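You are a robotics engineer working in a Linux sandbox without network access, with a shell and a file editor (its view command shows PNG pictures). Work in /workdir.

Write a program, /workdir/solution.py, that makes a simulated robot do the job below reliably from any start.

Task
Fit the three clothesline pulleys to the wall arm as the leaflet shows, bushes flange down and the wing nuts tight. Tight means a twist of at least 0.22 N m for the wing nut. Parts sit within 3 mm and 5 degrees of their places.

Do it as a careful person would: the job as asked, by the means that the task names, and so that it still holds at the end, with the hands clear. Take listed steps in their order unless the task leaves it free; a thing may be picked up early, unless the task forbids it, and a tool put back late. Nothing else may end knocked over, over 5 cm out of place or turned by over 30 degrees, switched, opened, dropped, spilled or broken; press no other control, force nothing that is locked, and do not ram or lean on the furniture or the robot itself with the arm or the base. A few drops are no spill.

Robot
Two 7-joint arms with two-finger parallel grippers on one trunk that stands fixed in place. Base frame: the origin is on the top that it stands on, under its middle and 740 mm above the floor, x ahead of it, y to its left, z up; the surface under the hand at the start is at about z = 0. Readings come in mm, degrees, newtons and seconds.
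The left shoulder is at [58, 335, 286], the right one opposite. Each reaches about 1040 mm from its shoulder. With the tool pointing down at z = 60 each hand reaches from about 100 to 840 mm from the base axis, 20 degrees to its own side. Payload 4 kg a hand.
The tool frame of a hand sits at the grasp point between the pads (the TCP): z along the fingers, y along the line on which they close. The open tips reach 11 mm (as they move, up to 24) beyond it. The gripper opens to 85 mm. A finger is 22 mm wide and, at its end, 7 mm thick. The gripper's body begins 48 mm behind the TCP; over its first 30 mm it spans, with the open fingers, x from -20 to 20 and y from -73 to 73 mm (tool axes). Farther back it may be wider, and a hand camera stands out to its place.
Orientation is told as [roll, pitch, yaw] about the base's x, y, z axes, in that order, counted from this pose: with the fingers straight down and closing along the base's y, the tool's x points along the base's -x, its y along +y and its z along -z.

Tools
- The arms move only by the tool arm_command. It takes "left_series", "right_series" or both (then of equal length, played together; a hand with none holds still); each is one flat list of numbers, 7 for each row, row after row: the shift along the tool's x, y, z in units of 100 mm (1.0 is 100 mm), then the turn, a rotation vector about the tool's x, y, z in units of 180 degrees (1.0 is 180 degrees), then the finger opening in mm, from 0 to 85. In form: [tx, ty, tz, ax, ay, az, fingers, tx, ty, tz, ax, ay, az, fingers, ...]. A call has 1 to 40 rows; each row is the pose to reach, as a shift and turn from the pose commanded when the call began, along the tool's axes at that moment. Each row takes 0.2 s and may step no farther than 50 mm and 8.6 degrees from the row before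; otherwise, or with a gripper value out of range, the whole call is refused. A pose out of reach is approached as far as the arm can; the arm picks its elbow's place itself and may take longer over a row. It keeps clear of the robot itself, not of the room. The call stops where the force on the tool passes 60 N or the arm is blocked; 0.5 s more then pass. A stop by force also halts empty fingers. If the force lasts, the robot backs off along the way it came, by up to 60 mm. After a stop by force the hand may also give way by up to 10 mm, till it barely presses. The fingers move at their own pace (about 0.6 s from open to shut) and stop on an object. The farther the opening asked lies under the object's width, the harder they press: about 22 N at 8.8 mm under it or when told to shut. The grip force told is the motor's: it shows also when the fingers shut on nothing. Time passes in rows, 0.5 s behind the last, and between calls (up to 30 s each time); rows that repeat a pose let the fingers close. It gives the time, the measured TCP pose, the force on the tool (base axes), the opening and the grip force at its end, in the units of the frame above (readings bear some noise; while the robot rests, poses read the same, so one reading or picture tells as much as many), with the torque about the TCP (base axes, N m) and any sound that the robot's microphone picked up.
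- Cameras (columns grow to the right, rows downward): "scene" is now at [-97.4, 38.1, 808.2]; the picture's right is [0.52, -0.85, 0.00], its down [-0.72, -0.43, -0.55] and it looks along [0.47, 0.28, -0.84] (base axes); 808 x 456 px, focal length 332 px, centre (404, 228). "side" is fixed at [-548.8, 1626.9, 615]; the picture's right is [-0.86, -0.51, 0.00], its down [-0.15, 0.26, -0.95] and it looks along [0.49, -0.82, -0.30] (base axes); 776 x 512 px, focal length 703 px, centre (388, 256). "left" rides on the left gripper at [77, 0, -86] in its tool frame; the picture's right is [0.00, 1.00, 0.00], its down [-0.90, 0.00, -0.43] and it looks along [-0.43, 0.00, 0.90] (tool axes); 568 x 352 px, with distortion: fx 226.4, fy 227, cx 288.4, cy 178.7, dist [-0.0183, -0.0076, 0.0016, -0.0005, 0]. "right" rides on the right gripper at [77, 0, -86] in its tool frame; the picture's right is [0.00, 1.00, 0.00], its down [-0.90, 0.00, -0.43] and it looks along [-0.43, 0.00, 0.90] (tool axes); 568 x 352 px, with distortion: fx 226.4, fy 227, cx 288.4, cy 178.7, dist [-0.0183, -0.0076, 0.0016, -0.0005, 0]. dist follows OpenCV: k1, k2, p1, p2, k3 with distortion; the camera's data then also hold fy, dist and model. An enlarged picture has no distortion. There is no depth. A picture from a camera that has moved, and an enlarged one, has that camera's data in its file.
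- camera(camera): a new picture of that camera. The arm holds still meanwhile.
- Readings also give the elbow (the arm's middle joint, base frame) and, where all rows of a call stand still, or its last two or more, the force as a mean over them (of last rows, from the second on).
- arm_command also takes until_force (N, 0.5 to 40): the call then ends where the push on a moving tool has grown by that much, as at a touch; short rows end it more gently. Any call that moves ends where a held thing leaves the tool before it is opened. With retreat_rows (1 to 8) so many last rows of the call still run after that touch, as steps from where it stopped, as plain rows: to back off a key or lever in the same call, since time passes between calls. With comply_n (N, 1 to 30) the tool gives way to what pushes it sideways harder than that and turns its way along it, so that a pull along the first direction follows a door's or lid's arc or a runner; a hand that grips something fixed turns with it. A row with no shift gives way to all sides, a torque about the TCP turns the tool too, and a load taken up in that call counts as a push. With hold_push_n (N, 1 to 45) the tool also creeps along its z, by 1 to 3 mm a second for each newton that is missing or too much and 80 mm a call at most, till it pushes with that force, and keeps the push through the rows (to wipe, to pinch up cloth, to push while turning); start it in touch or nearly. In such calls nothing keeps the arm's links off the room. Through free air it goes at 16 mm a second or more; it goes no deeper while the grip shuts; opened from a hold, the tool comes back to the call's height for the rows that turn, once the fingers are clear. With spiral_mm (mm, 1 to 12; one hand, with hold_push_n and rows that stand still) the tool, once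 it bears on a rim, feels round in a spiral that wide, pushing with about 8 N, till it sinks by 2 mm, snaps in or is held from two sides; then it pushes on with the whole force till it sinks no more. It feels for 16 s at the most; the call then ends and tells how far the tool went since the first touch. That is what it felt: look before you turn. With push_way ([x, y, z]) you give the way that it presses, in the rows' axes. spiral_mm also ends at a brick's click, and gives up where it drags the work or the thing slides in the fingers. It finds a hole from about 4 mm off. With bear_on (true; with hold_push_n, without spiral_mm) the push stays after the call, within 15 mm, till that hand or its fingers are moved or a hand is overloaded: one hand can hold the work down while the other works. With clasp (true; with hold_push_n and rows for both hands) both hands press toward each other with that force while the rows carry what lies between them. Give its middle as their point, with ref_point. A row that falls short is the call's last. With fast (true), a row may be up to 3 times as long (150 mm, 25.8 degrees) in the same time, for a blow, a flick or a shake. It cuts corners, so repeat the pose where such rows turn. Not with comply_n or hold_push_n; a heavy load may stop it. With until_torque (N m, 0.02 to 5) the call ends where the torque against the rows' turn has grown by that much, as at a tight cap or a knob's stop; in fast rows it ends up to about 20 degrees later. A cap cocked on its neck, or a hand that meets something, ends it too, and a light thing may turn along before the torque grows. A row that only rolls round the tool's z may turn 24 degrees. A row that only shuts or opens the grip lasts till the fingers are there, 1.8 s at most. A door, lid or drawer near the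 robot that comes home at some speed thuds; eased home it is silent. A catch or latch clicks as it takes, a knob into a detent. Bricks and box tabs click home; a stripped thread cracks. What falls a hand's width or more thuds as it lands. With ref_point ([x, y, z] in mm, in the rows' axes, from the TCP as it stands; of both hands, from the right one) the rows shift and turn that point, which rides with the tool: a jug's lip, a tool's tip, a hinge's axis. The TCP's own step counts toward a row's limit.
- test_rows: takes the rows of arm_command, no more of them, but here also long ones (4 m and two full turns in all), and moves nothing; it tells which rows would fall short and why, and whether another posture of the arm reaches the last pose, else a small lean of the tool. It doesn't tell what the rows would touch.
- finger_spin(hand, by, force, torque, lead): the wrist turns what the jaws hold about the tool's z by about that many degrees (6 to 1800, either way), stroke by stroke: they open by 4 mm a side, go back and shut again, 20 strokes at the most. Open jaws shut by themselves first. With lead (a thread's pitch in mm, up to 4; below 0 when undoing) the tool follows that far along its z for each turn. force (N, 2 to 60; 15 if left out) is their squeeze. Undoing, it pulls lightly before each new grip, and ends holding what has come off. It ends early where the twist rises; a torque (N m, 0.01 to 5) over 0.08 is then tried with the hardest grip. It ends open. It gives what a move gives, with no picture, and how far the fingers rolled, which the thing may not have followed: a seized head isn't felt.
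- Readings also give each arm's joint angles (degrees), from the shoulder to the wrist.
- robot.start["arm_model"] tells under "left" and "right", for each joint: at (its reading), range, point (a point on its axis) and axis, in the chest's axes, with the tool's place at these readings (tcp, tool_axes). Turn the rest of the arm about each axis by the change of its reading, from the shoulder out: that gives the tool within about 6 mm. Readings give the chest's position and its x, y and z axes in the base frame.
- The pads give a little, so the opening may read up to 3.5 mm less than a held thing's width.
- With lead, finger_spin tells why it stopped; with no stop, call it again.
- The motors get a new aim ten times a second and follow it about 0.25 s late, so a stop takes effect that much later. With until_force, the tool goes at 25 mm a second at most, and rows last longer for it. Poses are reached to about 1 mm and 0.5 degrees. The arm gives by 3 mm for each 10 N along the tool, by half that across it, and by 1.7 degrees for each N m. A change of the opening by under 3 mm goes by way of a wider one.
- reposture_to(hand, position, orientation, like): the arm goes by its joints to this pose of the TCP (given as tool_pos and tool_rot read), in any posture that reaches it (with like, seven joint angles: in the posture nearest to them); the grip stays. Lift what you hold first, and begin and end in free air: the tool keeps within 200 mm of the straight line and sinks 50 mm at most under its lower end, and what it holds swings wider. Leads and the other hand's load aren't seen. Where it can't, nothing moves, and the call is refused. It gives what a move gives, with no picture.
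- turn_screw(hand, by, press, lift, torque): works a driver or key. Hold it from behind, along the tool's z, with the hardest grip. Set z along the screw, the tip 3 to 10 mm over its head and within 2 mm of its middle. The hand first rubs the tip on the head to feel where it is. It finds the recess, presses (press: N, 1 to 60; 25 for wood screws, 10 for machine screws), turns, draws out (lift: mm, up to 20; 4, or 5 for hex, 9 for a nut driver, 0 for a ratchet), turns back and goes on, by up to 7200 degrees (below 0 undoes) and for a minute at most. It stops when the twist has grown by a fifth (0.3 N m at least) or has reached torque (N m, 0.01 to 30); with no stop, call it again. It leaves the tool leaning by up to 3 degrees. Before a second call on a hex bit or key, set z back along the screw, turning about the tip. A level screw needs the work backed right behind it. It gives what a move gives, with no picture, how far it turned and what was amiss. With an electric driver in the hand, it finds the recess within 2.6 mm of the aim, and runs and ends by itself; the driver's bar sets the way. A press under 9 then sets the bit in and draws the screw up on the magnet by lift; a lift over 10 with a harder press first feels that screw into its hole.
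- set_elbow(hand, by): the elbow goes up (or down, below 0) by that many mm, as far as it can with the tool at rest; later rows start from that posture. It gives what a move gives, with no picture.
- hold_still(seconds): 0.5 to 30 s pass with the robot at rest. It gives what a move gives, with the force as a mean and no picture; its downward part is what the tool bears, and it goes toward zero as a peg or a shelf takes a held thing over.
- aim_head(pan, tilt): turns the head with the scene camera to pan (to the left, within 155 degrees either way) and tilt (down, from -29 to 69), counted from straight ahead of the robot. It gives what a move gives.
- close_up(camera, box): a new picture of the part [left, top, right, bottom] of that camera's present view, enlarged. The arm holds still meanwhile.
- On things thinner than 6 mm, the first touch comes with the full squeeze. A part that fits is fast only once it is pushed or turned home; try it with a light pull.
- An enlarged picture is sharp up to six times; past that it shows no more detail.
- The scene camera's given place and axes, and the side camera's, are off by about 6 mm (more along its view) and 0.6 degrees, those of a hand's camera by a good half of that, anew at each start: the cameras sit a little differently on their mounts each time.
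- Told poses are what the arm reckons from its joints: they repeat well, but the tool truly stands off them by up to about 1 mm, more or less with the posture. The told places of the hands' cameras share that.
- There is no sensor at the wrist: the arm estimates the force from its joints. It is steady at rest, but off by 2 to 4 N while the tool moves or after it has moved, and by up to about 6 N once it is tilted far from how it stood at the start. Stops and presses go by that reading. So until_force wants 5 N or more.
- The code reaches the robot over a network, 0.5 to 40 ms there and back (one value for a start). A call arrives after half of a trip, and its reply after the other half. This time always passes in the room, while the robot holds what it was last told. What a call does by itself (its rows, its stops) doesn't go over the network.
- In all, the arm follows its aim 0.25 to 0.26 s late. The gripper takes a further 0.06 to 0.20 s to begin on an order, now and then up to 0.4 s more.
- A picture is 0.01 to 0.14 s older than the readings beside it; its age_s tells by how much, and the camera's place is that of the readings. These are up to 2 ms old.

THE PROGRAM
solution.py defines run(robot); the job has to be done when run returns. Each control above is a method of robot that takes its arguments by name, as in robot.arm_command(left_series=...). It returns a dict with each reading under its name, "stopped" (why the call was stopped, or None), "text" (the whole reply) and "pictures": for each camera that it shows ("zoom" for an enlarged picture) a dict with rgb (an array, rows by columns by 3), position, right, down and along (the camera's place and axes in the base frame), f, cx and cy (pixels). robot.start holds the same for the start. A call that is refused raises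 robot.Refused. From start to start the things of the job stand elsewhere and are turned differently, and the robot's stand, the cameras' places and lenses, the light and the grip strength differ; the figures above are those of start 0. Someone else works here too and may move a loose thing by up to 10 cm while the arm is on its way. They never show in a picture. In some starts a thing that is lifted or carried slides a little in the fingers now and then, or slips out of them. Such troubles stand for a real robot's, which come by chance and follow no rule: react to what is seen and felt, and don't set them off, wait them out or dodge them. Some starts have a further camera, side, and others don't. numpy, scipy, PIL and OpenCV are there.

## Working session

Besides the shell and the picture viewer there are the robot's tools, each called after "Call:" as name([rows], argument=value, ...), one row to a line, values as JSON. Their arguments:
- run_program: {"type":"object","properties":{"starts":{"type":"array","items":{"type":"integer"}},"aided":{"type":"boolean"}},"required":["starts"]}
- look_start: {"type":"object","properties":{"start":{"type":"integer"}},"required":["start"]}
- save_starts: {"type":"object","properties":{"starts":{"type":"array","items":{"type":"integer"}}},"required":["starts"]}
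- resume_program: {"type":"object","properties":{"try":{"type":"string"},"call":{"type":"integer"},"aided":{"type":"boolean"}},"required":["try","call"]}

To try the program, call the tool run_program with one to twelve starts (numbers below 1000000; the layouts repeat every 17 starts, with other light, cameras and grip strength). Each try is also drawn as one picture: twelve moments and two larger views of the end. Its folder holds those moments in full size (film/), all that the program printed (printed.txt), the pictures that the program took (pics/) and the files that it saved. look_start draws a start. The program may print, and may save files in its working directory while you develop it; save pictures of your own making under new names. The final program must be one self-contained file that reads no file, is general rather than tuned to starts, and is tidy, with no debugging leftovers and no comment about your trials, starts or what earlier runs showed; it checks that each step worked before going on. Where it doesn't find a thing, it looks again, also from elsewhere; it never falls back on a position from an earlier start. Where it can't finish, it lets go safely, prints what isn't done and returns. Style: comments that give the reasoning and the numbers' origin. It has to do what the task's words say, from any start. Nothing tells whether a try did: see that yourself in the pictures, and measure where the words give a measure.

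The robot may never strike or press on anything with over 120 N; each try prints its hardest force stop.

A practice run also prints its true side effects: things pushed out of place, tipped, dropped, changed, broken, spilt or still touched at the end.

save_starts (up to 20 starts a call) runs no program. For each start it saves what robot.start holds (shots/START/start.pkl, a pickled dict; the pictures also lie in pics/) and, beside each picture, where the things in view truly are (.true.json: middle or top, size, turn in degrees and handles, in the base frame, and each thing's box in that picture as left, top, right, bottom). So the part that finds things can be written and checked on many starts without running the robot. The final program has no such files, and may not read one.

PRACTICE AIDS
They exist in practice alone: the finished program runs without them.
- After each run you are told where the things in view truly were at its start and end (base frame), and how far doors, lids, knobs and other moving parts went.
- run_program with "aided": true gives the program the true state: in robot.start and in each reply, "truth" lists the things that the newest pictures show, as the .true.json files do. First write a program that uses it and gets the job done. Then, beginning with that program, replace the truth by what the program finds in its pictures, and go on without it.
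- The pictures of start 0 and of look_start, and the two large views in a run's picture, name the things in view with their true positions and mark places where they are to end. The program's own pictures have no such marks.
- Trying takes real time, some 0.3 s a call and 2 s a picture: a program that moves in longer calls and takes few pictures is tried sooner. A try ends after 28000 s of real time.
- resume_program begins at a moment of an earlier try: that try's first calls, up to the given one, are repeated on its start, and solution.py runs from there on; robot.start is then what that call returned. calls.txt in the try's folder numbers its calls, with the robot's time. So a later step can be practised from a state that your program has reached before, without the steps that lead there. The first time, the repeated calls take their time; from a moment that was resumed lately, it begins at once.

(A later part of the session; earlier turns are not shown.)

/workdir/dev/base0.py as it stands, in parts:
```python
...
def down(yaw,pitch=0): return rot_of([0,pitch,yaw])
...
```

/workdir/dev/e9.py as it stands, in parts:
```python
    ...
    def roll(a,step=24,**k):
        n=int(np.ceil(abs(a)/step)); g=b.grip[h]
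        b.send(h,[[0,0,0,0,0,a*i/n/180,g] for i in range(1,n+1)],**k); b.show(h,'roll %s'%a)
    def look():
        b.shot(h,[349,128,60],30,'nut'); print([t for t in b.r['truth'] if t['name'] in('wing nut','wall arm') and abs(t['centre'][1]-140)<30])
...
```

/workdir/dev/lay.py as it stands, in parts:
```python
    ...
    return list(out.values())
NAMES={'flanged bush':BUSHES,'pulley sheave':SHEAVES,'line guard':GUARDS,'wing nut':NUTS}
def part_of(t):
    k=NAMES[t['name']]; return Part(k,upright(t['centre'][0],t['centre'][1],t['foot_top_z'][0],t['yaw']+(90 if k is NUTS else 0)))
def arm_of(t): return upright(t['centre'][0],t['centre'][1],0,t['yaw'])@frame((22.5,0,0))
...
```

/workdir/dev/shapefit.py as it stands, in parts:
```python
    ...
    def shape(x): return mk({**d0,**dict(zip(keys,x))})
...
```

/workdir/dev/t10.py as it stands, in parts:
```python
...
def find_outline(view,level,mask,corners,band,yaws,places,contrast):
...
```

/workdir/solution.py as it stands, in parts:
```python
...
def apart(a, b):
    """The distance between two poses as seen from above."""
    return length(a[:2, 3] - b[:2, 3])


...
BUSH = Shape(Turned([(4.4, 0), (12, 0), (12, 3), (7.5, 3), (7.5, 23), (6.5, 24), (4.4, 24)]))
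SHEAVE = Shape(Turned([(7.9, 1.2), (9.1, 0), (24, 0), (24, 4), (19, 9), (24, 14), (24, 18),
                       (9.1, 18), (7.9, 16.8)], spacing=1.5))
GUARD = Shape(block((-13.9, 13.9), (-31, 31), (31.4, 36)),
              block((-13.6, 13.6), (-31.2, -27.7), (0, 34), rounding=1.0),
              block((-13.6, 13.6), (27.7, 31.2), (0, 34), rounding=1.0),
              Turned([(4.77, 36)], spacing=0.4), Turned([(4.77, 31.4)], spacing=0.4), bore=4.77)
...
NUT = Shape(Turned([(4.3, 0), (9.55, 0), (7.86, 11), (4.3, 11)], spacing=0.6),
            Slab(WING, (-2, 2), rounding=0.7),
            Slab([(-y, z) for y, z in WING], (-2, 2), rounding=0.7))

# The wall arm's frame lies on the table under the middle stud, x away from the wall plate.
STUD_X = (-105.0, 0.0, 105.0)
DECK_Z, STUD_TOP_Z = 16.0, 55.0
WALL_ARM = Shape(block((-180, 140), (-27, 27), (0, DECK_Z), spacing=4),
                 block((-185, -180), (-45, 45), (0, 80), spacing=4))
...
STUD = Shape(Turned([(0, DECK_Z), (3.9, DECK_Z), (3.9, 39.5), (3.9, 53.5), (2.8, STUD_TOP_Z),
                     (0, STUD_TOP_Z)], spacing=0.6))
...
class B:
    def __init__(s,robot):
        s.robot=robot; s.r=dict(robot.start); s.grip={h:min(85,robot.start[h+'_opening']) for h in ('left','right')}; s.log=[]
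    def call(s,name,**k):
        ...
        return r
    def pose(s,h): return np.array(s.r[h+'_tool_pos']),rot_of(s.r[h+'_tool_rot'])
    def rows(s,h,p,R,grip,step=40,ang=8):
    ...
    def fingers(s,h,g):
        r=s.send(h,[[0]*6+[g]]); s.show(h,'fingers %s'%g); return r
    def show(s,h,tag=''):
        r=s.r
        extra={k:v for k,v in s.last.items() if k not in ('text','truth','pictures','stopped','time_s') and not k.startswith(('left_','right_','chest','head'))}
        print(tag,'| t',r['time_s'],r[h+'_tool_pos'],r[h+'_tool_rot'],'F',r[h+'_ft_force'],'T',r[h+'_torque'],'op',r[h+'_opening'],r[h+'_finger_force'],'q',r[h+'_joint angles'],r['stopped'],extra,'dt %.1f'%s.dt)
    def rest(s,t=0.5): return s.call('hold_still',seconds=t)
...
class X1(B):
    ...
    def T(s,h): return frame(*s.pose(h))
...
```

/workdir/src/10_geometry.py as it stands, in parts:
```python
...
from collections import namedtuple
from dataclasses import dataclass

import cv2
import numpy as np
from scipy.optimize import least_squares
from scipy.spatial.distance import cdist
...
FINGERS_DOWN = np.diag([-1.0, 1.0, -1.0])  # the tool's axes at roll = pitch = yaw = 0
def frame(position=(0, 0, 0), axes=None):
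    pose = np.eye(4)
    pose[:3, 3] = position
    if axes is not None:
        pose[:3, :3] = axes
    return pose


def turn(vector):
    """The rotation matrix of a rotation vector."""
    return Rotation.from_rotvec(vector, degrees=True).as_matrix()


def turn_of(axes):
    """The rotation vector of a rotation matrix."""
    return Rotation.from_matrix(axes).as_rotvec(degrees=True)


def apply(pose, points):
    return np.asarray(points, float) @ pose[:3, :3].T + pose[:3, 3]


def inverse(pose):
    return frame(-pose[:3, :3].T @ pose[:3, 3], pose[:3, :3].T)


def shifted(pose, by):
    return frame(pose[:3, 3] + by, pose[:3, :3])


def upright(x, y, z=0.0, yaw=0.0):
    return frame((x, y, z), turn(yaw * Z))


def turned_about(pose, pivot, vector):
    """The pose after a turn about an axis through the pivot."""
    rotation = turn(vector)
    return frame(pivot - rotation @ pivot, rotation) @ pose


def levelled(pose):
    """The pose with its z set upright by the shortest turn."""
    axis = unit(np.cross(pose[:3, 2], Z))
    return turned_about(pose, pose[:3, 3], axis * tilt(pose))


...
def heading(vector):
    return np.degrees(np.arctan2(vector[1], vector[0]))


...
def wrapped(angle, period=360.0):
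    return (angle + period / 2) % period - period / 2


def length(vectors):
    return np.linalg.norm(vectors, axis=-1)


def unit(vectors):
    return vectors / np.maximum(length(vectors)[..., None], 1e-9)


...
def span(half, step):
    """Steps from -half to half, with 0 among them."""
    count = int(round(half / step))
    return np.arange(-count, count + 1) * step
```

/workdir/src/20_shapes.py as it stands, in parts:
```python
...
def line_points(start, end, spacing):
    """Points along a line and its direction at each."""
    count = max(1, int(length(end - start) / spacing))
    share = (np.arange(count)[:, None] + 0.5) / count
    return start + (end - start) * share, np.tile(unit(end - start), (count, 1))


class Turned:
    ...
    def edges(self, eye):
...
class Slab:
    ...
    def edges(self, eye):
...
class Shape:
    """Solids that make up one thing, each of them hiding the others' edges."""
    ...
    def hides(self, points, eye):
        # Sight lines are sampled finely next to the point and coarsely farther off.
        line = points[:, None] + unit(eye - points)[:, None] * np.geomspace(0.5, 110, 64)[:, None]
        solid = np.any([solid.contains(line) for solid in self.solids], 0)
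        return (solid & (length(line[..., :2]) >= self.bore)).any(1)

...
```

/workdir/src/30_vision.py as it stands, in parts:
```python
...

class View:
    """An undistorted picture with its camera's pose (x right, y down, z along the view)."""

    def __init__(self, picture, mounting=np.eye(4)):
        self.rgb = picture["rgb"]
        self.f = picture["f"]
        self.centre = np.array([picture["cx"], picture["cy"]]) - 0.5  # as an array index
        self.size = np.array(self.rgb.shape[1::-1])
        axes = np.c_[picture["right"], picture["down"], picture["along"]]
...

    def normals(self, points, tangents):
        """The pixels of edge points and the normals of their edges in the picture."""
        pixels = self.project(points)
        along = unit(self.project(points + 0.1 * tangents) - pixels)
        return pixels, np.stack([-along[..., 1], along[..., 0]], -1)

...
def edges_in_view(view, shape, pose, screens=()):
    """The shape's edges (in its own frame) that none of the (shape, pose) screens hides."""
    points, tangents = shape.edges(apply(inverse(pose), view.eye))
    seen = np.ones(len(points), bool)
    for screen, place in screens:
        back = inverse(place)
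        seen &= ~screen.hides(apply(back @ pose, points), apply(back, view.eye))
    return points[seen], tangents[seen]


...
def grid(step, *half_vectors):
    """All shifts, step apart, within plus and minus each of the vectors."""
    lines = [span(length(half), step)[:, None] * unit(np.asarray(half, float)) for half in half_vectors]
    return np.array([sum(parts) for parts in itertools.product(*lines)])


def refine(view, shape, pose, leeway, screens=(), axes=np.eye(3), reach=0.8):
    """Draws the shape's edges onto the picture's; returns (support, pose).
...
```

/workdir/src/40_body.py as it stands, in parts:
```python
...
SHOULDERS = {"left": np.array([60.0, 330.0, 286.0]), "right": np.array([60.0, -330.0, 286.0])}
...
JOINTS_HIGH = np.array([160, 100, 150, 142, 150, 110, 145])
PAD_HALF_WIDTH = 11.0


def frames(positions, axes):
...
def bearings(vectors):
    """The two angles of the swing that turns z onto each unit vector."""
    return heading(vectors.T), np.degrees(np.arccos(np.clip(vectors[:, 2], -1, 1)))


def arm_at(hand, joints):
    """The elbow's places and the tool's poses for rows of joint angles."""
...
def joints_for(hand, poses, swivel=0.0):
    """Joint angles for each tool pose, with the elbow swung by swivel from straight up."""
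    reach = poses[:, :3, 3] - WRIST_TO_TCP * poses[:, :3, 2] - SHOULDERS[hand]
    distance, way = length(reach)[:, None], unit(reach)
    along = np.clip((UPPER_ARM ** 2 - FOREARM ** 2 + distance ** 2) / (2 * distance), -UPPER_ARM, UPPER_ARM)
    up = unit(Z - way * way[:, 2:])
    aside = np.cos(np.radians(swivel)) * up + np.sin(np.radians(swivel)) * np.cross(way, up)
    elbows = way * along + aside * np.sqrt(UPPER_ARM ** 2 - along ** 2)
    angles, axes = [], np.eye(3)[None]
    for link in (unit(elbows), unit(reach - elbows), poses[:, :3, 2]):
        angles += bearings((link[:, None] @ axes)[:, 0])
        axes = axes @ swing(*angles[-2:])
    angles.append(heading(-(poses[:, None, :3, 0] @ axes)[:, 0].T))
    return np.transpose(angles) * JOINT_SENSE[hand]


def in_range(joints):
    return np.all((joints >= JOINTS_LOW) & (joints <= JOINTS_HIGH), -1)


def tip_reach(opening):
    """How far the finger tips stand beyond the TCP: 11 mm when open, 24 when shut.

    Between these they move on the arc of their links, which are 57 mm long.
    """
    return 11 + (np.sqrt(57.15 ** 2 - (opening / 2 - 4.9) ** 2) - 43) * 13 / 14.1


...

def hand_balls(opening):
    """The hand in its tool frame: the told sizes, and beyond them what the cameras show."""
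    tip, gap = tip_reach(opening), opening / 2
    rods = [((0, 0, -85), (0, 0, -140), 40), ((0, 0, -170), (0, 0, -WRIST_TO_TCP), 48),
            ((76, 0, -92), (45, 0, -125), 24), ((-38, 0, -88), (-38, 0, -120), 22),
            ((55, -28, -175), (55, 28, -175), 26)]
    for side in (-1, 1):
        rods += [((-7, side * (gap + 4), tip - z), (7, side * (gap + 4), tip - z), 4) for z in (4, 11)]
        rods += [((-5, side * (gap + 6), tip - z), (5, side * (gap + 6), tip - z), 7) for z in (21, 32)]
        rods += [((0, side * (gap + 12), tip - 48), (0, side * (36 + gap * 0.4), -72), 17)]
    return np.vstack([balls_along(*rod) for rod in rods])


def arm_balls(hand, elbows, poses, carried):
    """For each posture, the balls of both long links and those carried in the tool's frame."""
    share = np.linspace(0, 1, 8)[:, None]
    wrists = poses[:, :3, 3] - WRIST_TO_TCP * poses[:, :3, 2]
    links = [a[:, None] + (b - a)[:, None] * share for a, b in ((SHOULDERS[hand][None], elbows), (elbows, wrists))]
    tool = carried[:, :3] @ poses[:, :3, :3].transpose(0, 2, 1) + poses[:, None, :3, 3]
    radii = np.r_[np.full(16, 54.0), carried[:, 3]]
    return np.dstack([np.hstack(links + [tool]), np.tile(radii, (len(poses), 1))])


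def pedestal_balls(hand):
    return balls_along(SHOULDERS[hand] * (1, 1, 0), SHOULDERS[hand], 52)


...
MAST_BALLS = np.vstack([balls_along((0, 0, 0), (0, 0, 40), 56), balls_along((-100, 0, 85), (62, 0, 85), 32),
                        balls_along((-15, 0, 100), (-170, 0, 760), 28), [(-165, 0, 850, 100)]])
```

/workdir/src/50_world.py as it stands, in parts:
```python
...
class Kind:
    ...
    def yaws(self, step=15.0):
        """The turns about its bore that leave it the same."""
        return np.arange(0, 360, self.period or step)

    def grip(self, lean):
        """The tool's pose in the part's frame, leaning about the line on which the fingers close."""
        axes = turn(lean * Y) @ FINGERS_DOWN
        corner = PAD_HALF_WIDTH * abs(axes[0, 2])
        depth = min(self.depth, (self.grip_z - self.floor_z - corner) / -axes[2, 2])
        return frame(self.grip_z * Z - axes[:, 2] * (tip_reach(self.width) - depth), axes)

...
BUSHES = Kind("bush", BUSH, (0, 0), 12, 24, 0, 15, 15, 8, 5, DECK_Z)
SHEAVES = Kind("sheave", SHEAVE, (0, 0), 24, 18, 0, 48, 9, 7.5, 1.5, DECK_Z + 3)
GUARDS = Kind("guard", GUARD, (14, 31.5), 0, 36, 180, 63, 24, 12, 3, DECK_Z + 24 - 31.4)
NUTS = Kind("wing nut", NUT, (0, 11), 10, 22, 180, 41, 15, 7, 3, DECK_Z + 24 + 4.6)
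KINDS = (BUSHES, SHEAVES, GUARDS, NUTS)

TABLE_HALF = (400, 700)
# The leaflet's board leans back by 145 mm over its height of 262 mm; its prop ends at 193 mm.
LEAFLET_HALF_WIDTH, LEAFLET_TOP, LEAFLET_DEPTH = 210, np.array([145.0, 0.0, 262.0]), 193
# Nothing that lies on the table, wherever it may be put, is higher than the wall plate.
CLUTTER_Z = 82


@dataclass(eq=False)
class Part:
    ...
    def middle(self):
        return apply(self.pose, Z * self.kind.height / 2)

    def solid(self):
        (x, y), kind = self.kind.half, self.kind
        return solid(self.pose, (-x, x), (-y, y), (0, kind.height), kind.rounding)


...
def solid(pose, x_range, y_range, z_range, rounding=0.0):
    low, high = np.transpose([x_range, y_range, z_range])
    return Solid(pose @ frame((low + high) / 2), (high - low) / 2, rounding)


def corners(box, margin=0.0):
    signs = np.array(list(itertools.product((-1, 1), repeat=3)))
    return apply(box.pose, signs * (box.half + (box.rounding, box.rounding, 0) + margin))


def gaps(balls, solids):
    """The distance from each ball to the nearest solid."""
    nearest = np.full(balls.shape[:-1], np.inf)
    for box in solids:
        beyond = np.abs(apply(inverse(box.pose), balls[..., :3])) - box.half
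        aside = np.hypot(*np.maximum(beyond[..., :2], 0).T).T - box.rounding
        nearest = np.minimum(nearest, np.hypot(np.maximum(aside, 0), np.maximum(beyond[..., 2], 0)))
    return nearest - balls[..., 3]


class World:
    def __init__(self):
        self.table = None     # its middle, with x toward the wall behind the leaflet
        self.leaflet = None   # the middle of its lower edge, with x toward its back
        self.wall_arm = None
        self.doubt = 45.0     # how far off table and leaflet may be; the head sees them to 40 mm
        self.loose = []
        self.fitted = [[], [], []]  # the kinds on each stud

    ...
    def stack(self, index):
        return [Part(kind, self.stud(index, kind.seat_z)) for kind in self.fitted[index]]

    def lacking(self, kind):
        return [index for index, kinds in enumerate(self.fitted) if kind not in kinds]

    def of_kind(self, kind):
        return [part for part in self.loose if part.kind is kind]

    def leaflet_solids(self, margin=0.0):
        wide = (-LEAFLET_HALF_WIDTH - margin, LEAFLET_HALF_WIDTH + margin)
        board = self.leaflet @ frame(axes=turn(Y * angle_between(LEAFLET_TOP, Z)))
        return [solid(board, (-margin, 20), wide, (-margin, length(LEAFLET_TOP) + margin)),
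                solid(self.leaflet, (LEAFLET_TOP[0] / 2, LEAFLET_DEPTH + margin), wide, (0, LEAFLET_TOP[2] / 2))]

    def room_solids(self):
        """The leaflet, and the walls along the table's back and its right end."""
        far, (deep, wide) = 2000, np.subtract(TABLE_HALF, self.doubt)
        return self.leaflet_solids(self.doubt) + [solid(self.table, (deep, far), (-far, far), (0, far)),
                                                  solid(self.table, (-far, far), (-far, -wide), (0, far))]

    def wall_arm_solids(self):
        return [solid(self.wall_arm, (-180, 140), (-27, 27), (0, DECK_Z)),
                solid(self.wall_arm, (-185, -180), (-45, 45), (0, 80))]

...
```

```bash
cd /workdir && python3 - <<'EOF'
import re
def sub(path, old, new):
    s=open(path).read(); assert s.count(old)==1,(path,old,s.count(old)); open(path,'w').write(s.replace(old,new))
p='src/30_vision.py'
s=open(p).read()
a=s.index('class View:'); b=s.index('    def normals(')
s=s[:a]+'''class Sight:
    """What a camera takes in from a pose (x right, y down, z along the view)."""

    def __init__(self, pose, f, centre, size):
        self.pose, self.f, self.centre, self.size = pose, f, centre, size
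        self.eye = pose[:3, 3]
        self.blocked = np.zeros(size[::-1], np.uint8)

    def depth(self, points):
        return (points - self.eye) @ self.pose[:3, 2]

    def pixels_per_mm(self, points):
        return self.f / np.maximum(self.depth(points), 1.0)

    def project(self, points):
        return (points - self.eye) @ self.pose[:3, :2] * self.pixels_per_mm(points)[..., None] + self.centre

    def on_level(self, pixels, z):
        """Where the sight lines of these pixels come down to the height z."""
        local = (np.asarray(pixels, float) - self.centre) / self.f
        rays = local @ self.pose[:3, :2].T + self.pose[:3, 2]
        return self.eye + rays * (z - self.eye[2]) / np.minimum(rays[..., 2:], -1e-3)

    def shows(self, pixels, margin=0.0):
        return np.all((pixels >= margin) & (pixels <= self.size - 1 - margin), -1)

    def sees(self, points, margin=0.0):
        """Whether the points, and margin mm round them, are in the picture and not blocked."""
        free = cv2.distanceTransform(np.pad(1 - self.blocked, 1), cv2.DIST_L2, 3)
        column, row = np.clip(self.project(points).round() + 1, 0, self.size + 1).astype(int).T
        return free[row, column].T > margin * self.pixels_per_mm(points)

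    def block(self, points):
        """Marks what the hull of these points covers as not to be looked at."""
        ahead = points[self.depth(points) > 10]
        if len(ahead) > 2:
            cv2.fillConvexPoly(self.blocked, cv2.convexHull(self.project(ahead).round().astype(np.int32)), 1)

    def block_balls(self, balls):
        # The balls' outlines are widened by a sixth, to fill the notches between them.
        balls = balls[length(balls[:, :3] - self.eye) > 1.5 * balls[:, 3]]
        rays = unit(balls[:, None, :3] - self.eye)
        across = unit(np.cross(rays, self.pose[:3, 1]))
        angles = np.linspace(0, 2 * np.pi, 12, endpoint=False)[:, None]
        rings = across * np.cos(angles) + np.cross(rays, across) * np.sin(angles)
        for outline in balls[:, None, :3] + rings * balls[:, None, 3:] * 7 / 6:
            self.block(outline)


class View(Sight):
    """An undistorted picture. mounting is the camera's true pose, seen from its told one."""

    def __init__(self, picture, mounting=np.eye(4)):
        self.rgb = picture["rgb"]
        axes = np.c_[picture["right"], picture["down"], picture["along"]]
        self.told = frame(picture["position"], Rotation.from_matrix(axes).as_matrix())
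        centre = np.array([picture["cx"], picture["cy"]]) - 0.5  # as an array index
        super().__init__(self.told @ mounting, picture["f"], centre, np.array(self.rgb.shape[1::-1]))
        # The root evens out the strength of edges between light and shade.
        self.tone = 16 * np.sqrt(self.rgb.astype(np.float32) + 8)
        self.smooth = cv2.GaussianBlur(self.tone, (0, 0), 1.0)
        self.fields = {}

    def levels(self):
        """The logarithms of red, green and blue: shade and colour cast only add to these."""
        return np.log(cv2.GaussianBlur(self.rgb.astype(np.float32), (0, 0), 0.8) + 8)

    def sample(self, image, points):
        """The image's values at rows of points; NaN where these are not seen."""
        image = np.where(self.blocked, np.nan, image).astype(np.float32)
        return cv2.remap(image, self.project(points).astype(np.float32), None, cv2.INTER_LINEAR, borderValue=np.nan)

'''+s[b:]
s=s.replace('''    """The shape's edges (in its own frame) that none of the (shape, pose) screens hides."""
    points, tangents = shape.edges(apply(inverse(pose), view.eye))
    seen = np.ones(len(points), bool)
''','''    """The shape's edges (in its own frame) that none of the (shape, pose) screens hides."""
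    points, tangents = shape.edges(apply(inverse(pose), view.eye))
    seen = view.sees(apply(pose, points))
''')
s+='''def find_outline(view, image, outline, contrast, yaws, places, band):
    """Finds a flat outline within which the image is higher by about the contrast than outside.

    Its corners go clockwise as the camera sees them. Returns (score from -1 to 1, pose).
    """
    sides = list(zip(outline, np.roll(outline, -1, 0)))
    spacing = sum(length(b - a) for a, b in sides) / 64
    points, tangents = (np.vstack(column) for column in zip(*[line_points(a, b, spacing) for a, b in sides]))
    outward = np.cross(tangents, unit(np.cross(outline[1] - outline[0], outline[2] - outline[1])))

    def best_of(yaws, places, band):
        found = []
        for yaw in yaws:
            inner, outer = (view.sample(image, (points + side * band * outward) @ turn(yaw * Z).T + places[:, None])
                            for side in (-1, 1))
            scores = np.nansum(np.clip((inner - outer) / contrast, -1, 1), 1) / len(points)
            found.append((scores.max(), yaw, places[scores.argmax()]))
        return max(found, key=lambda entry: entry[0])

    score, yaw, place = best_of(yaws, places, band)
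    for share in (1 / 2, 1 / 4):
        step, yaw_step = band * share / 2, (yaws[1] - yaws[0]) * share / 2
        score, yaw, place = best_of(yaw + span(6 * yaw_step, yaw_step), place + grid(step, 6 * step * X, 6 * step * Y),
                                    max(band * share, 2 / view.pixels_per_mm(place)))
    return score, upright(*place, yaw)


'''
s=s.replace("    Its corners go clockwise as the camera sees them. Returns","    It is tried at all yaws and places, by points that lie band mm to either side of it.\n    Returns")
open(p,'w').write(s)

p='src/40_body.py'
sub(p,'''        angles += bearings((link[:, None] @ axes)[:, 0])
        axes = axes @ swing(*angles[-2:])
''','''        angles += bearings((link[:, None] @ axes)[:, 0])
        if len(angles) == 2:
            # An elbow behind the shoulder leans back, rather than the arm turning round.
            behind = (elbows[:, :2] * way[:, :2]).sum(1) < 0
            angles = [wrapped(angles[0] + 180 * behind), np.where(behind, -angles[1], angles[1])]
        axes = axes @ swing(*angles[-2:])
''')
p='src/50_world.py'
sub(p,'''def corners(box, margin=0.0):
    signs = np.array(list(itertools.product((-1, 1), repeat=3)))
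    return apply(box.pose, signs * (box.half + (box.rounding, box.rounding, 0) + margin))
''','''def points_in(box, margin=0.0):
    shares = np.array(list(itertools.product(np.linspace(-1, 1, 4), repeat=3)))
    return apply(box.pose, shares * (box.half + (box.rounding, box.rounding, 0) + margin))
''')
sub(p,'''    """The distance from each ball to the nearest solid."""''','''    """The distance from each ball to the nearest solid; below 0 where it is in one."""''')
sub(p,'''        beyond = np.abs(apply(inverse(box.pose), balls[..., :3])) - box.half
        aside = np.hypot(*np.maximum(beyond[..., :2], 0).T).T - box.rounding
        nearest = np.minimum(nearest, np.hypot(np.maximum(aside, 0), np.maximum(beyond[..., 2], 0)))
    return nearest - balls[..., 3]
''','''        x, y, z = np.moveaxis(np.abs(apply(inverse(box.pose), balls[..., :3])) - box.half, -1, 0)
        nearest = np.minimum(nearest, corner_gap(corner_gap(x, y) - box.rounding, z))
    return nearest - balls[..., 3]


def corner_gap(a, b):
    return np.hypot(np.maximum(a, 0), np.maximum(b, 0)) + np.minimum(np.maximum(a, b), 0)


def ball_gaps(balls, others):
    """The distance from each ball to the nearest of the other balls."""
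    distances = cdist(balls[..., :3].reshape(-1, 3), others[:, :3]) - others[:, 3]
    return distances.min(1).reshape(balls.shape[:-1]) - balls[..., 3]
''')
sub(p,'''        far, (deep, wide) = 2000, np.subtract(TABLE_HALF, self.doubt)''','''        far, (deep, wide) = 2000, np.subtract(TABLE_HALF, HEAD_ERROR)''')
sub(p,'''        self.doubt = 45.0     # how far off table and leaflet may be; the head sees them to 40 mm
''','''        self.doubt = HEAD_ERROR  # how far off the leaflet may be
''')
sub(p,'''CLUTTER_Z = 82
''','''CLUTTER_Z = 82
# How far off a camera may place a thing, from its told errors and its distance to the table.
HEAD_ERROR, HAND_ERROR = 45.0, 10.0
''')
sub('src/10_geometry.py','from dataclasses import dataclass\n','from dataclasses import dataclass, replace\nfrom functools import lru_cache\n')
sub('src/10_geometry.py','import least_squares','import least_squares, linear_sum_assignment')
s=open(p).read(); open(p,'w').write(s.rstrip('\n')+'\n\n\n')
p='src/40_body.py'; s=open(p).read(); open(p,'w').write(s.rstrip('\n')+'\n\n\n')
EOF
cat > src/60_robot.py <<'EOF'
# ---------------------------------------------------------------------------
# The robot's controls: cameras and arms.
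# ---------------------------------------------------------------------------


class Trouble(Exception):
    """A step did not work out. The job looks again and tries anew."""


class Link:
    """Passes calls on to the robot and keeps the newest of each reading."""

    def __init__(self, robot):
        self.robot = robot
        self.readings = dict(robot.start)

    def call(self, control, **arguments):
        try:
            reply = getattr(self.robot, control)(**arguments)
        except self.robot.Refused as refusal:
            raise Trouble(f"{control} was refused: {refusal}") from refusal
        self.readings.update(reply)
        return reply


class HandCamera:
    """Takes enlarged pictures only, as these have no distortion."""

    def __init__(self, arm):
        self.arm = arm
        self.first = View(arm.link.robot.start["pictures"][arm.hand])
        self.on_hand = inverse(arm.pose()) @ self.first.told
        self.mounting = np.eye(4)
        self.calibrated = False

    def sight(self, tool_pose):
        return Sight(tool_pose @ self.on_hand @ self.mounting, self.first.f, self.first.centre, self.first.size)

    def cut(self, middle, zoom):
        """A picture of the view about this pixel. Beyond six times it would get no sharper."""
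        self.arm.settle()
        extent = np.round(self.first.size / np.clip(zoom, 1, 6))
        low = np.clip(np.round(middle - extent / 2), 0, self.first.size - extent)
        reply = self.arm.link.call("close_up", camera=self.arm.hand, box=[int(v) for v in (*low, *(low + extent))])
        return View(reply["pictures"]["zoom"], self.mounting)

    def whole(self):
        return self.cut(self.first.centre, 1)

    def around(self, point, radius):
        sight = self.sight(self.arm.pose())
        return self.cut(sight.project(point), sight.size[1] / (2 * radius * sight.pixels_per_mm(point)))


class Arm:
    def __init__(self, link, hand):
        self.link, self.hand = link, hand
        # Rows count from the pose last commanded, which the arm trails while it moves or presses.
        self.aim = self.pose()
        self.at_rest = True
        self.fingers = 85.0
        self.load = None  # the part that it holds, with its pose in the tool's frame
        self.camera = HandCamera(self)

    def reading(self, name):
        return np.array(self.link.readings[f"{self.hand}_{name}"], float)

    def pose(self):
        axes = Rotation.from_euler("xyz", self.reading("tool_rot"), degrees=True).as_matrix()
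        return frame(self.reading("tool_pos"), axes @ FINGERS_DOWN)

    def joints(self):
        return self.reading("joint angles")

    def opening(self):
        return float(self.reading("opening"))

    def carried_balls(self):
        return carried_balls(self.opening(), self.load)

    def balls(self):
        links = arm_balls(self.hand, self.reading("elbow")[None], self.pose()[None], self.carried_balls())
        return np.vstack([links[0], pedestal_balls(self.hand)])

    def held(self):
        """Its load, with its pose in the base frame."""
        return Part(self.load.kind, self.pose() @ self.load.pose)

    def finger_screen(self):
        """The fingers as a (shape, pose) that hides what lies behind them."""
        gap, tip = self.opening() / 2, tip_reach(self.opening())
        return Shape(*[block((-11.5, 11.5), sorted((side * (gap + 0.2), side * (gap + 9))), (tip - 60, tip + 0.5))
                       for side in (1, -1)]), self.pose()

    def settle(self):
        """Lets the arm come to rest in free air, so that the next move makes up for its error."""
        if not self.at_rest:
            self.link.call("hold_still", seconds=0.5)
            self.aim, self.at_rest = self.pose(), True

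    def conclude(self, reply, goal, by_touch=False):
        """Notes where a move has left the arm; tells whether it ended early."""
        stopped = bool(reply["stopped"])
        # The arm keeps within 1 mm and 0.5 degrees of its aim, and gives 3 mm for each 10 N.
        error = inverse(goal) @ self.pose()
        short = length(error[:3, 3]) > 8 or length(turn_of(error[:3, :3])) > 4
        self.aim, self.at_rest = self.pose() if stopped or short else goal, False
        if self.load and self.opening() < self.load.kind.width - 6:
            raise Trouble(f"the {self.load.kind.name} has left the {self.hand} hand")
        if (stopped and not by_touch) or (short and not stopped):
            raise Trouble(f"the {self.hand} arm did not get there: {reply['stopped'] or 'out of reach'}")
        return stopped

    def follow(self, poses, **feeling):
        """Runs a row for each pose; tells whether they ended early."""
        series = []
        for pose in poses:
            step = inverse(self.aim) @ pose
            series += [*step[:3, 3] / 100, *turn_of(step[:3, :3]) / 180, self.fingers]
        reply = self.link.call("arm_command", **{f"{self.hand}_series": [float(v) for v in series]}, **feeling)
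        return self.conclude(reply, poses[-1], bool(feeling))

    def move(self, *goals, stride=20.0, **feeling):
        """Goes straight from goal to goal, by stride mm and 8 degrees a row at the most."""
        poses = [self.aim]
        for goal in goals:
            start = poses[-1]
            step = inverse(start) @ goal
            shift, vector = step[:3, 3], turn_of(step[:3, :3])
            count = 1 + int(max(length(shift) / stride, length(vector) / 8))
            poses += [start @ frame(shift * k / count, turn(vector * k / count)) for k in range(1, count + 1)]
        return any(self.follow(poses[first:first + 40], **feeling) for first in range(1, len(poses), 40))

    def feel(self, *goals, stride=5.0):
        """Goes slowly; tells whether it touched something. The force reading errs by up to 4 N."""
        return self.move(*goals, stride=stride, until_force=9.0)

    def swing(self, pivot, angle, **feeling):
        """Turns the hand about the upright through the pivot."""
        count = 1 + int(abs(angle) / 8)
        return self.follow([turned_about(self.aim, pivot, Z * angle * k / count) for k in range(1, count + 1)], **feeling)

    def set_fingers(self, opening):
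        opening = min(opening, 85.0)
        if opening != self.fingers:
            self.fingers = opening
            self.follow([self.aim])

    def reposture(self, goal, joints):
        angles = Rotation.from_matrix(goal[:3, :3] @ FINGERS_DOWN).as_euler("xyz", degrees=True)
        reply = self.link.call("reposture_to", hand=self.hand, position=goal[:3, 3].tolist(),
                               orientation=angles.tolist(), like=joints.tolist())
        self.conclude(reply, goal)


def carried_balls(opening, load):
    """The balls of a hand and of the part that it holds, in the tool's frame."""
    if not load:
        return hand_balls(opening)
    held = load.kind.balls()
    return np.vstack([hand_balls(opening), np.c_[apply(load.pose, held[:, :3]), held[:, 3]]])


EOF
cat > src/70_moves.py <<'EOF'
# ---------------------------------------------------------------------------
# Choosing postures, and getting the arms there without touching anything.
# ---------------------------------------------------------------------------

HOVER_Z = CLUTTER_Z + 14  # the lowest point of a hand and its load before and after each descent
JOINT_SPEED = 20.0        # degrees a second, in reposture_to
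ROOM_GAP, ARM_GAP = 8.0, 40.0  # kept from what stands fixed, and from the other arm

# A checked way to work somewhere: the tool's pose there, the pose and joints from which it
# comes down, the balls that the arm passes through, and its drawbacks, counted as seconds.
Stance = namedtuple("Stance", "arm pose hover joints balls cost")


def hover_over(pose, carried):
    lowest = (apply(pose, carried[:, :3])[:, 2] - carried[:, 3]).min()
    return shifted(pose, Z * (HOVER_Z - lowest))


def airy_joints(hand, bearings, radii, heights, rolls):
    """Postures high over the table, with the elbow up and the fingers down."""
    cases = np.array(list(itertools.product(bearings, radii, heights, rolls)))
    poses = [upright(*SHOULDERS[hand][:2], height, bearing) @ frame(radius * X, turn(180 * Z) @ FINGERS_DOWN)
             for bearing, radius, height, _ in cases]
    joints = joints_for(hand, np.array(poses))
    joints[:, 6] = cases[:, 3]
    return joints[in_range(joints)]


def seconds(start, end):
    return np.abs(end - start).max(-1) / JOINT_SPEED


class Mover:
    def __init__(self, world, arms):
        self.world, self.arms = world, arms
        self.last = None    # the stance last gone to
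        self.shunned = []   # stances at which something went wrong

    def other(self, arm):
        return self.arms[1 - self.arms.index(arm)]

    def room_gaps(self, arm, balls):
        """For each posture's balls, how far they keep from all that is tall and stands fixed."""
        fixed = np.vstack([MAST_BALLS, pedestal_balls(self.other(arm).hand)])
        own = ball_gaps(balls[..., LINK_BALLS:, :], pedestal_balls(arm.hand)).min(-1)
        return np.minimum(np.minimum(gaps(balls, self.world.room_solids()), ball_gaps(balls, fixed)).min(-1), own)

    def stances(self, arm, routes, opening, clutter, load=None):
        """Checks routes: tool poses that begin in free air and have the working pose last."""
        routes, found = np.array(routes), []
        carried, hand = carried_balls(opening, load), slice(LINK_BALLS, LINK_BALLS + len(hand_balls(opening)))
        for swivel in (0, -30, 30):
            joints = joints_for(arm.hand, routes.reshape(-1, 4, 4), swivel).reshape(len(routes), -1, 7)
            # The last joint cannot pass from one end of its range to the other.
            usable = in_range(joints).all(1) & (np.abs(np.diff(joints[..., 6])) < 120).all(1)
            for route, angles in zip(routes[usable], joints[usable]):
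                balls = arm_balls(arm.hand, *arm_at(arm.hand, angles), carried)
                near = gaps(balls[:, hand], clutter).min()
                if near < 1.5 or (balls[:, hand, 2] < balls[:, hand, 3]).any():
                    continue
                room = self.room_gaps(arm, balls).min()
                if room >= ROOM_GAP:
                    cost = max(12 - near, 0) + max(40 - room, 0) / 5 + abs(swivel) / 10
                    cost += 15 * sum(old.arm is arm and seconds(old.joints, angles[0]) < 1 for old in self.shunned)
                    found.append(Stance(arm, route[-1], route[0], angles[0], balls.reshape(-1, 4), cost))
        return found

    def airy_stances(self, arm, radii, rolls):
        joints = airy_joints(arm.hand, range(-150, 180, 25), radii, (220, 380), rolls)
        elbows, poses = arm_at(arm.hand, joints)
        balls = arm_balls(arm.hand, elbows, poses, arm.carried_balls())
        return [Stance(arm, poses[k], poses[k], joints[k], balls[k], 0.0)
                for k in np.flatnonzero(self.room_gaps(arm, balls) > 3 * ROOM_GAP)]

    def effort(self, stance):
        return stance.cost + seconds(stance.arm.joints(), stance.joints)

    def route(self, stance, others):
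        """The quickest row of postures to the stance, with the balls swept; None if there is none."""
        arm, carried = stance.arm, stance.arm.carried_balls()
        postures = [arm.joints(), stance.joints]
        for joints, pose in ((arm.joints(), arm.pose()), (stance.joints, stance.hover)):
            bearing = heading(pose[:3, 3] - SHOULDERS[arm.hand])
            raised = joints_for(arm.hand, np.array([shifted(pose, Z * rise) for rise in (60, 180)]))
            postures += [*raised[in_range(raised)],
                         *airy_joints(arm.hand, [bearing], (280, 450), (220, 380), [np.clip(joints[6], -140, 140)])]
        model_error = np.r_[arm.pose()[:3, 3] - arm_at(arm.hand, postures[0][None])[1][0, :3, 3], 0]

        @lru_cache(None)
        def leg(first, second):
            # In reposture_to all joints turn evenly; 2.5 degrees are 35 mm at full reach.
            change = postures[second] - postures[first]
            share = np.linspace(0, 1, 4 + int(np.abs(change).max() / 2.5))[:, None]
            balls = arm_balls(arm.hand, *arm_at(arm.hand, postures[first] + change * share), carried)
            if first == 0:
                balls += (1 - share[:, None]) * model_error
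            spare = np.array([self.room_gaps(arm, balls) - ROOM_GAP, ball_gaps(balls, others).min(1) - ARM_GAP,
                              (balls[..., 2] - balls[..., 3]).min(1) - CLUTTER_Z - 3])
            # An arm that stands too near to something may leave, but come no nearer.
            allowed = np.minimum(spare[:, :1] - 2, 0) if first == 0 else 0
            return balls.reshape(-1, 4) if (spare >= allowed).all() else None

        ways = [(0, *between, 1) for count in range(3)
                for between in itertools.permutations(range(2, len(postures)), count)]
        ways.sort(key=lambda way: sum(1 + seconds(postures[a], postures[b]) for a, b in zip(way, way[1:])))
        for way in ways:
            if all(leg(*ends) is not None for ends in zip(way, way[1:])):
                return [postures[k] for k in way], np.vstack([leg(*ends) for ends in zip(way, way[1:])])
        return None

    def run_route(self, arm, postures):
        for start, end in zip(postures, postures[1:]):
            # reposture_to refuses wide arcs: one of 75 degrees stays within its 200 mm.
            count = 1 + int(np.abs(end - start)[:6].max() / 75)
            for joints in np.linspace(start, end, count + 1)[1:]:
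                arm.reposture(arm_at(arm.hand, joints[None])[1][0], joints)

    def rise(self, arm):
        hover = hover_over(arm.aim, arm.carried_balls())
        if hover[2, 3] > arm.aim[2, 3] + 6:
            arm.move(hover, stride=12.0)

    def park(self, arm, needed):
        """Takes the arm away from these balls, and rather far, so that it can stay there."""
        self.rise(arm)
        choices = [(ball_gaps(stance.balls, needed).min(), stance) for stance in self.airy_stances(arm, (280, 400), [0])]
        choices.sort(key=lambda choice: self.effort(choice[1]) - min(choice[0], 250) / 40)
        for gap, stance in choices:
            found = gap > ARM_GAP + 15 and self.route(stance, self.other(arm).balls())
            if found:
                return self.run_route(arm, found[0])
        raise Trouble(f"the {arm.hand} arm cannot make room")

    def travel(self, stance):
        """Brings the arm to the stance's hover; the other arm makes room if need be."""
        arm, other, self.last = stance.arm, self.other(stance.arm), stance
        self.rise(arm)
        found = ball_gaps(stance.balls, other.balls()).min() > ARM_GAP and self.route(stance, other.balls())
        if not found:
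            found = self.route(stance, pedestal_balls(other.hand)[:, :] - (0, 0, 0, ARM_GAP))
            if not found:
                raise Trouble(f"there is no free way for the {arm.hand} arm")
            self.park(other, np.vstack([found[1], stance.balls]))
        self.run_route(arm, found[0])

    def approach(self, stances, look):
        """Goes to the best of stances() and looks, and again if that shows things to be elsewhere."""
        for attempt in range(5):
            stance = min(stances(), key=self.effort, default=None)
            if stance is None:
                raise Trouble("no posture reaches the place")
            step = inverse(stance.arm.pose()) @ stance.hover
            there = length(step[:3, 3]) < 25 and length(turn_of(step[:3, :3])) < 20
            if attempt and there and stance.arm is self.last.arm and seconds(stance.joints, self.last.joints) < 1.3:
                return stance
            self.travel(stance)
            look(stance.arm)
        raise Trouble("the place is not where it is seen from afar")


EOF
python3 - <<'EOF'
def sub(path, old, new):
    s=open(path).read(); assert s.count(old)==1,(path,old,s.count(old)); open(path,'w').write(s.replace(old,new))
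p='/workdir/src/40_body.py'
sub(p,'PAD_HALF_WIDTH = 11.0\n','PAD_HALF_WIDTH = 11.0\nLINK_BALLS = 16  # so many of an arm\'s balls stand for its two long links; the hand\'s follow\n')
sub(p,'np.linspace(0, 1, 8)','np.linspace(0, 1, LINK_BALLS // 2)')
sub(p,'np.full(16, 54.0)','np.full(LINK_BALLS, 54.0)')
sub(p,'def hand_balls(','@lru_cache(64)\ndef hand_balls(')
sub('/workdir/src/70_moves.py','pedestal_balls(other.hand)[:, :] -','pedestal_balls(other.hand) -')
EOF
```

```text
(no output)
```

```bash
cd /workdir && python3 - <<'EOF'
def sub(path, old, new):
    s=open(path).read(); assert s.count(old)==1,(path,old,s.count(old)); open(path,'w').write(s.replace(old,new))
p='src/70_moves.py'
s=open(p).read()
a=s.index('    def stances(self'); b=s.index('    def airy_stances')
s=s[:a]+'''    def stances(self, arm, routes, opening, clutter, load=None):
        """Checks routes. Each holds a hover pose, the working pose and others that are passed.

        The last joint cannot reach a span of 70 degrees, so poses that are turned by 60 at the
        most from one to the next prove that it can turn through them all.
        """
        routes, found = np.array(routes), []
        carried, hand = carried_balls(opening, load), slice(LINK_BALLS, LINK_BALLS + len(hand_balls(opening)))
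        for swivel in (0, -30, 30):
            joints = joints_for(arm.hand, routes.reshape(-1, 4, 4), swivel).reshape(len(routes), -1, 7)
            usable = np.flatnonzero(in_range(joints).all(1))
            if not usable.size or any(stance.cost < 3 for stance in found):
                continue
            balls = arm_balls(arm.hand, *arm_at(arm.hand, joints[usable].reshape(-1, 7)), carried)
            over_table = (balls[:, hand, 2] - balls[:, hand, 3]).reshape(len(usable), -1).min(1)
            near = gaps(balls[:, hand], clutter).reshape(len(usable), -1).min(1)
            room = self.room_gaps(arm, balls).reshape(len(usable), -1).min(1)
            costs = np.maximum(12 - near, 0) + np.maximum(40 - room, 0) / 5 + abs(swivel) / 10
            for k in np.flatnonzero((over_table > 0) & (near > 1.5) & (room > ROOM_GAP)):
                hover, pose = routes[usable[k], :2]
                found.append(Stance(arm, pose, hover, joints[usable[k], 0], balls.reshape(len(usable), -1, 4)[k], costs[k]))
        return found

'''+s[b:]
s=s.replace('''    def effort(self, stance):
        return stance.cost + seconds(stance.arm.joints(), stance.joints)
''','''    def effort(self, stance):
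        failures = sum(old.arm is stance.arm and seconds(old.joints, stance.joints) < 1 for old in self.shunned)
        return stance.cost + seconds(stance.arm.joints(), stance.joints) + 15 * failures

    def shun_last(self):
        if self.last:
            self.shunned.append(self.last)
''')
s=s.replace('''def airy_joints(''','''def descent(pose, carried, set_back=0.0):
    """The route straight down to a pose. Its hover may be set back from the camera's side."""
    above = hover_over(pose, carried)
    heights = np.linspace(0, above[2, 3] - pose[2, 3], 5)
    return [shifted(above, -set_back * np.cross(pose[:3, 1], -Z))] + [shifted(pose, z * Z) for z in heights]


def airy_joints(''')
open(p,'w').write(s)

p='src/30_vision.py'
sub(p,'def find_outline(','''def locate(view, shape, pose, shifts, leeway, turns=0 * Z, screens=(), axes=np.eye(3)):
    """Finds the shape within plus and minus the shift vectors and the turn; returns (support, pose)."""
    step = max(length(shifts[0]) / 8, 1 / view.pixels_per_mm(pose[:3, 3]))
    turn_step = 8.0
    for _ in range(2):
        poses = [turned_about(pose, pose[:3, 3], unit(turns) * angle) for angle in span(length(turns), turn_step)]
        _, pose = search(view, shape, poses, grid(step, *shifts), step, screens)
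        shifts, turns = unit(np.array(shifts)) * step, unit(turns) * turn_step * 2 / 3
        step, turn_step = step / 3, turn_step / 3
    return refine(view, shape, pose, leeway, screens, axes, reach=max(0.8, 6 * step))


def find_outline(''')

p='src/50_world.py'
sub(p,'''[[], [], []]  # the kinds on each stud''','''[[], [], []]  # the parts on each stud, with their poses in its frame''')
sub(p,'''[Part(kind, self.stud(index, kind.seat_z)) for kind in self.fitted[index]]''','''[Part(part.kind, self.stud(index) @ part.pose) for part in self.fitted[index]]''')
sub(p,'''[index for index, kinds in enumerate(self.fitted) if kind not in kinds]''','''[index for index, parts in enumerate(self.fitted) if len(parts) <= KINDS.index(kind)]''')
sub(p,'''    def solid(self):
''','''    def screen(self):
        return self.kind.shape, self.pose

    def solid(self):
''')
s=open(p).read()
a=s.index('    def wall_arm_solids')
s=s[:a]+'''    def wall_arm_solids(self, but_stud=None):
        solids = [solid(self.wall_arm, (-180, 140), (-27, 27), (0, DECK_Z)),
                  solid(self.wall_arm, (-185, -180), (-45, 45), (0, 80))]
        for index in set(range(3)) - {but_stud}:
            solids += [solid(self.stud(index), (0, 0), (0, 0), (0, STUD_TOP_Z), 4)]
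            solids += [part.solid() for part in self.stack(index)]
        return solids

    def clutter_solids(self, but_part=None, but_stud=None):
        return self.wall_arm_solids(but_stud) + [part.solid() for part in self.loose if part is not but_part]


'''
s=s.replace('''    def balls(self):
        radius = min''','''    def radius(self):
        return np.hypot(*self.half) + self.rounding

    def balls(self):
        radius = min''')
s=s.replace('''KINDS = (BUSHES, SHEAVES, GUARDS, NUTS)
''','''KINDS = (BUSHES, SHEAVES, GUARDS, NUTS)
# A nut is turned by its hub, with its wings across the pads: by its tips it would slip.
HUBS = replace(NUTS, width=17, grip_z=7, depth=3.5)
NUT_START_Z = STUD_TOP_Z - 2.5  # where a nut comes to rest on the stud's chamfer
PITCH = 1.25                    # of the M8 studs
''')
open(p,'w').write(s)
EOF
cat > src/75_finding.py <<'EOF'
# ---------------------------------------------------------------------------
# Finding things in pictures. The table is blue, and nothing on it is.
# ---------------------------------------------------------------------------

LEAFLET_OUTLINE = np.array([(0, -1, 0), (0, -1, 0) + LEAFLET_TOP / LEAFLET_HALF_WIDTH,
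                            (0, 1, 0) + LEAFLET_TOP / LEAFLET_HALF_WIDTH, (0, 1, 0)]) * LEAFLET_HALF_WIDTH
DECK_OUTLINE = np.array([(-180, -27, DECK_Z), (140, -27, DECK_Z), (140, 27, DECK_Z), (-180, 27, DECK_Z)])
LESS_BLUE = 0.18   # grey is about twice this much less blue than the table
GOOD_FIT = 0.45    # the support of a right model is 0.55 to 0.9, that of a wrong one about 0.3
ON_TABLE = (9, 9, 0.5, 0.2, 0.2, 5)  # the leeway of what stands on the table: it may shift and turn


def blueness(levels):
    return levels @ (-1, -1, 2)


def find_table(views):
    """The table's pose: the rectangle of its size that holds the most blue, as seen from above."""
    cell, half = 20, 1500
    x, y = np.meshgrid(span(half, cell), span(half, cell))
    ground = np.dstack([x, y, 0 * x])
    blue = np.array([view.sample(blueness(view.levels()), ground) for view in views])
    level = np.nanpercentile(blue[:, length(ground - 250 * X) < 350], 70)
    votes = np.sign(np.nansum(np.sign(blue - level + LESS_BLUE), 0)).astype(np.float32)
    found = []
    for yaw in span(90, 1.5):
        pixels = (ground @ turn(yaw * Z).T)[..., :2].astype(np.float32) / cell + half / cell
        shares = cv2.blur(cv2.remap(votes, pixels, None, cv2.INTER_LINEAR), [2 * side // cell + 1 for side in TABLE_HALF])
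        found.append((shares.max(), upright(0, 0, 0, yaw) @ frame(ground.reshape(-1, 3)[shares.argmax()])))
    share, table = max(found, key=lambda entry: entry[0])
    # The robot stands near the free edge, so the wall is on the far side of the middle.
    return share, table if table[:3, 3] @ table[:3, 0] > 0 else table @ upright(0, 0, 0, 180)


def find_leaflet(view, about, shifts, turns, band):
    yaws = heading(about[:3, 0]) + span(turns, 5)
    return find_outline(view, view.levels().mean(2), LEAFLET_OUTLINE, 0.3, yaws, apply(about, grid(band, *shifts)), band)


def find_deck(view, about, shifts):
    places = apply(about, grid(12, *shifts))
    return find_outline(view, -blueness(view.levels()), DECK_OUTLINE, 0.15, span(90, 4), places, 12)


def foreground(view, table):
    """Which pixels are not the table's, and each pixel's levels over the table's."""
    rows, columns = np.indices(view.blocked.shape)
    ground = apply(inverse(table), view.on_level(np.dstack([columns, rows]), 0))
    on_table = np.all(np.abs(ground[..., :2]) < TABLE_HALF, -1) & (view.blocked == 0)
    levels = view.levels()
    if on_table.any():
        levels = levels - np.median(levels[on_table], 0)
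    return blueness(levels) < -LESS_BLUE, levels


def find_blobs(view, mask, table):
    """The unblocked patches of the mask that could be parts, as (place, pixels), largest first."""
    mask = cv2.morphologyEx(np.uint8(mask & (view.blocked == 0)), cv2.MORPH_CLOSE, np.ones((3, 3)))
    count, labels, stats, middles = cv2.connectedComponentsWithStats(mask)
    places = view.on_level(middles[1:], 10)
    areas = stats[1:, cv2.CC_STAT_AREA] / view.pixels_per_mm(places) ** 2
    on_table = np.all(np.abs(apply(inverse(table), places)[:, :2]) < np.add(TABLE_HALF, HEAD_ERROR), 1)
    # A nut shows about 300 square mm, a guard up to 3500.
    fitting = np.flatnonzero((areas > 100) & (areas < 9000) & on_table & (view.pixels_per_mm(places) > 0.3))
    return [(places[k], labels == k + 1) for k in fitting[np.argsort(-areas[fitting])]]


def kinds_by_colour(levels):
    """Bushes are orange and guards green; sheaves and nuts have no colour of their own."""
    redness = np.median(levels @ (1, -1, 0))
    return [GUARDS] if redness < -0.1 else [BUSHES] if redness > 0.42 else [SHEAVES, NUTS]


def identify(view, place, kinds, screens):
    """The part of one of these kinds that stands near the place, or None."""
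    found = [(*locate(view, kind.shape, upright(*place[:2]), (16 * X, 16 * Y), ON_TABLE, kind.period / 2 * Z, screens), kind)
             for kind in kinds]
    support, pose, kind = max(found, key=lambda entry: entry[0])
    if support < GOOD_FIT:
        return None
    return Part(kind, upright(*pose[:2, 3], 0, heading(pose[:3, 0]) if kind.period else 0))


EOF
cat > src/80_survey.py <<'EOF'
# ---------------------------------------------------------------------------
# Looking: keeps the world's record true to what the cameras show.
# ---------------------------------------------------------------------------


class Survey:
    def __init__(self, link, world, mover):
        self.link, self.world, self.mover = link, world, mover
        self.head = link.readings["head pan, tilt"]
        self.cells = grid(25, (TABLE_HALF[0] - 25) * X, (TABLE_HALF[1] - 25) * Y)  # in the table's frame
        self.unseen = np.ones(len(self.cells), bool)

    def block_robot(self, sight, stance=None):
        """Blocks the robot as it stands, or as it would with one arm at the stance."""
        balls = [np.vstack([stance.balls, pedestal_balls(arm.hand)]) if stance and stance.arm is arm else arm.balls()
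                 for arm in self.mover.arms]
        sight.block_balls(np.vstack([MAST_BALLS, *balls]))
        return sight

    def block_furniture(self, sight):
        for box in self.world.leaflet_solids(self.world.doubt):
            sight.block(points_in(box))
        for box in self.world.wall_arm_solids():
            sight.block(points_in(box, HAND_ERROR / 2))
        return sight

    def head_view(self, pan):
        self.link.call("aim_head", pan=float(self.head[0] + pan), tilt=float(self.head[1]))
        rows, columns = self.link.robot.start["pictures"]["scene"]["rgb"].shape[:2]
        reply = self.link.call("close_up", camera="scene", box=[0, 0, columns, rows])
        return self.block_robot(View(reply["pictures"]["zoom"]))

    def find_room(self):
        """Finds table, leaflet and wall arm roughly, with the head."""
        for arm in self.mover.arms:  # above the leaflet, wherever it stands
            arm.move(shifted(arm.aim, Z * max(LEAFLET_TOP[2] + 110 - arm.aim[2, 3], 0)), stride=30.0)
        views = [self.head_view(pan) for pan in (-50, 50, 0)]
        share, table = find_table(views)
        whole = (TABLE_HALF[0] * X, TABLE_HALF[1] * Y)
        for view in reversed(views):
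            leaflet_score, leaflet = find_leaflet(view, table, whole, 45, 16)
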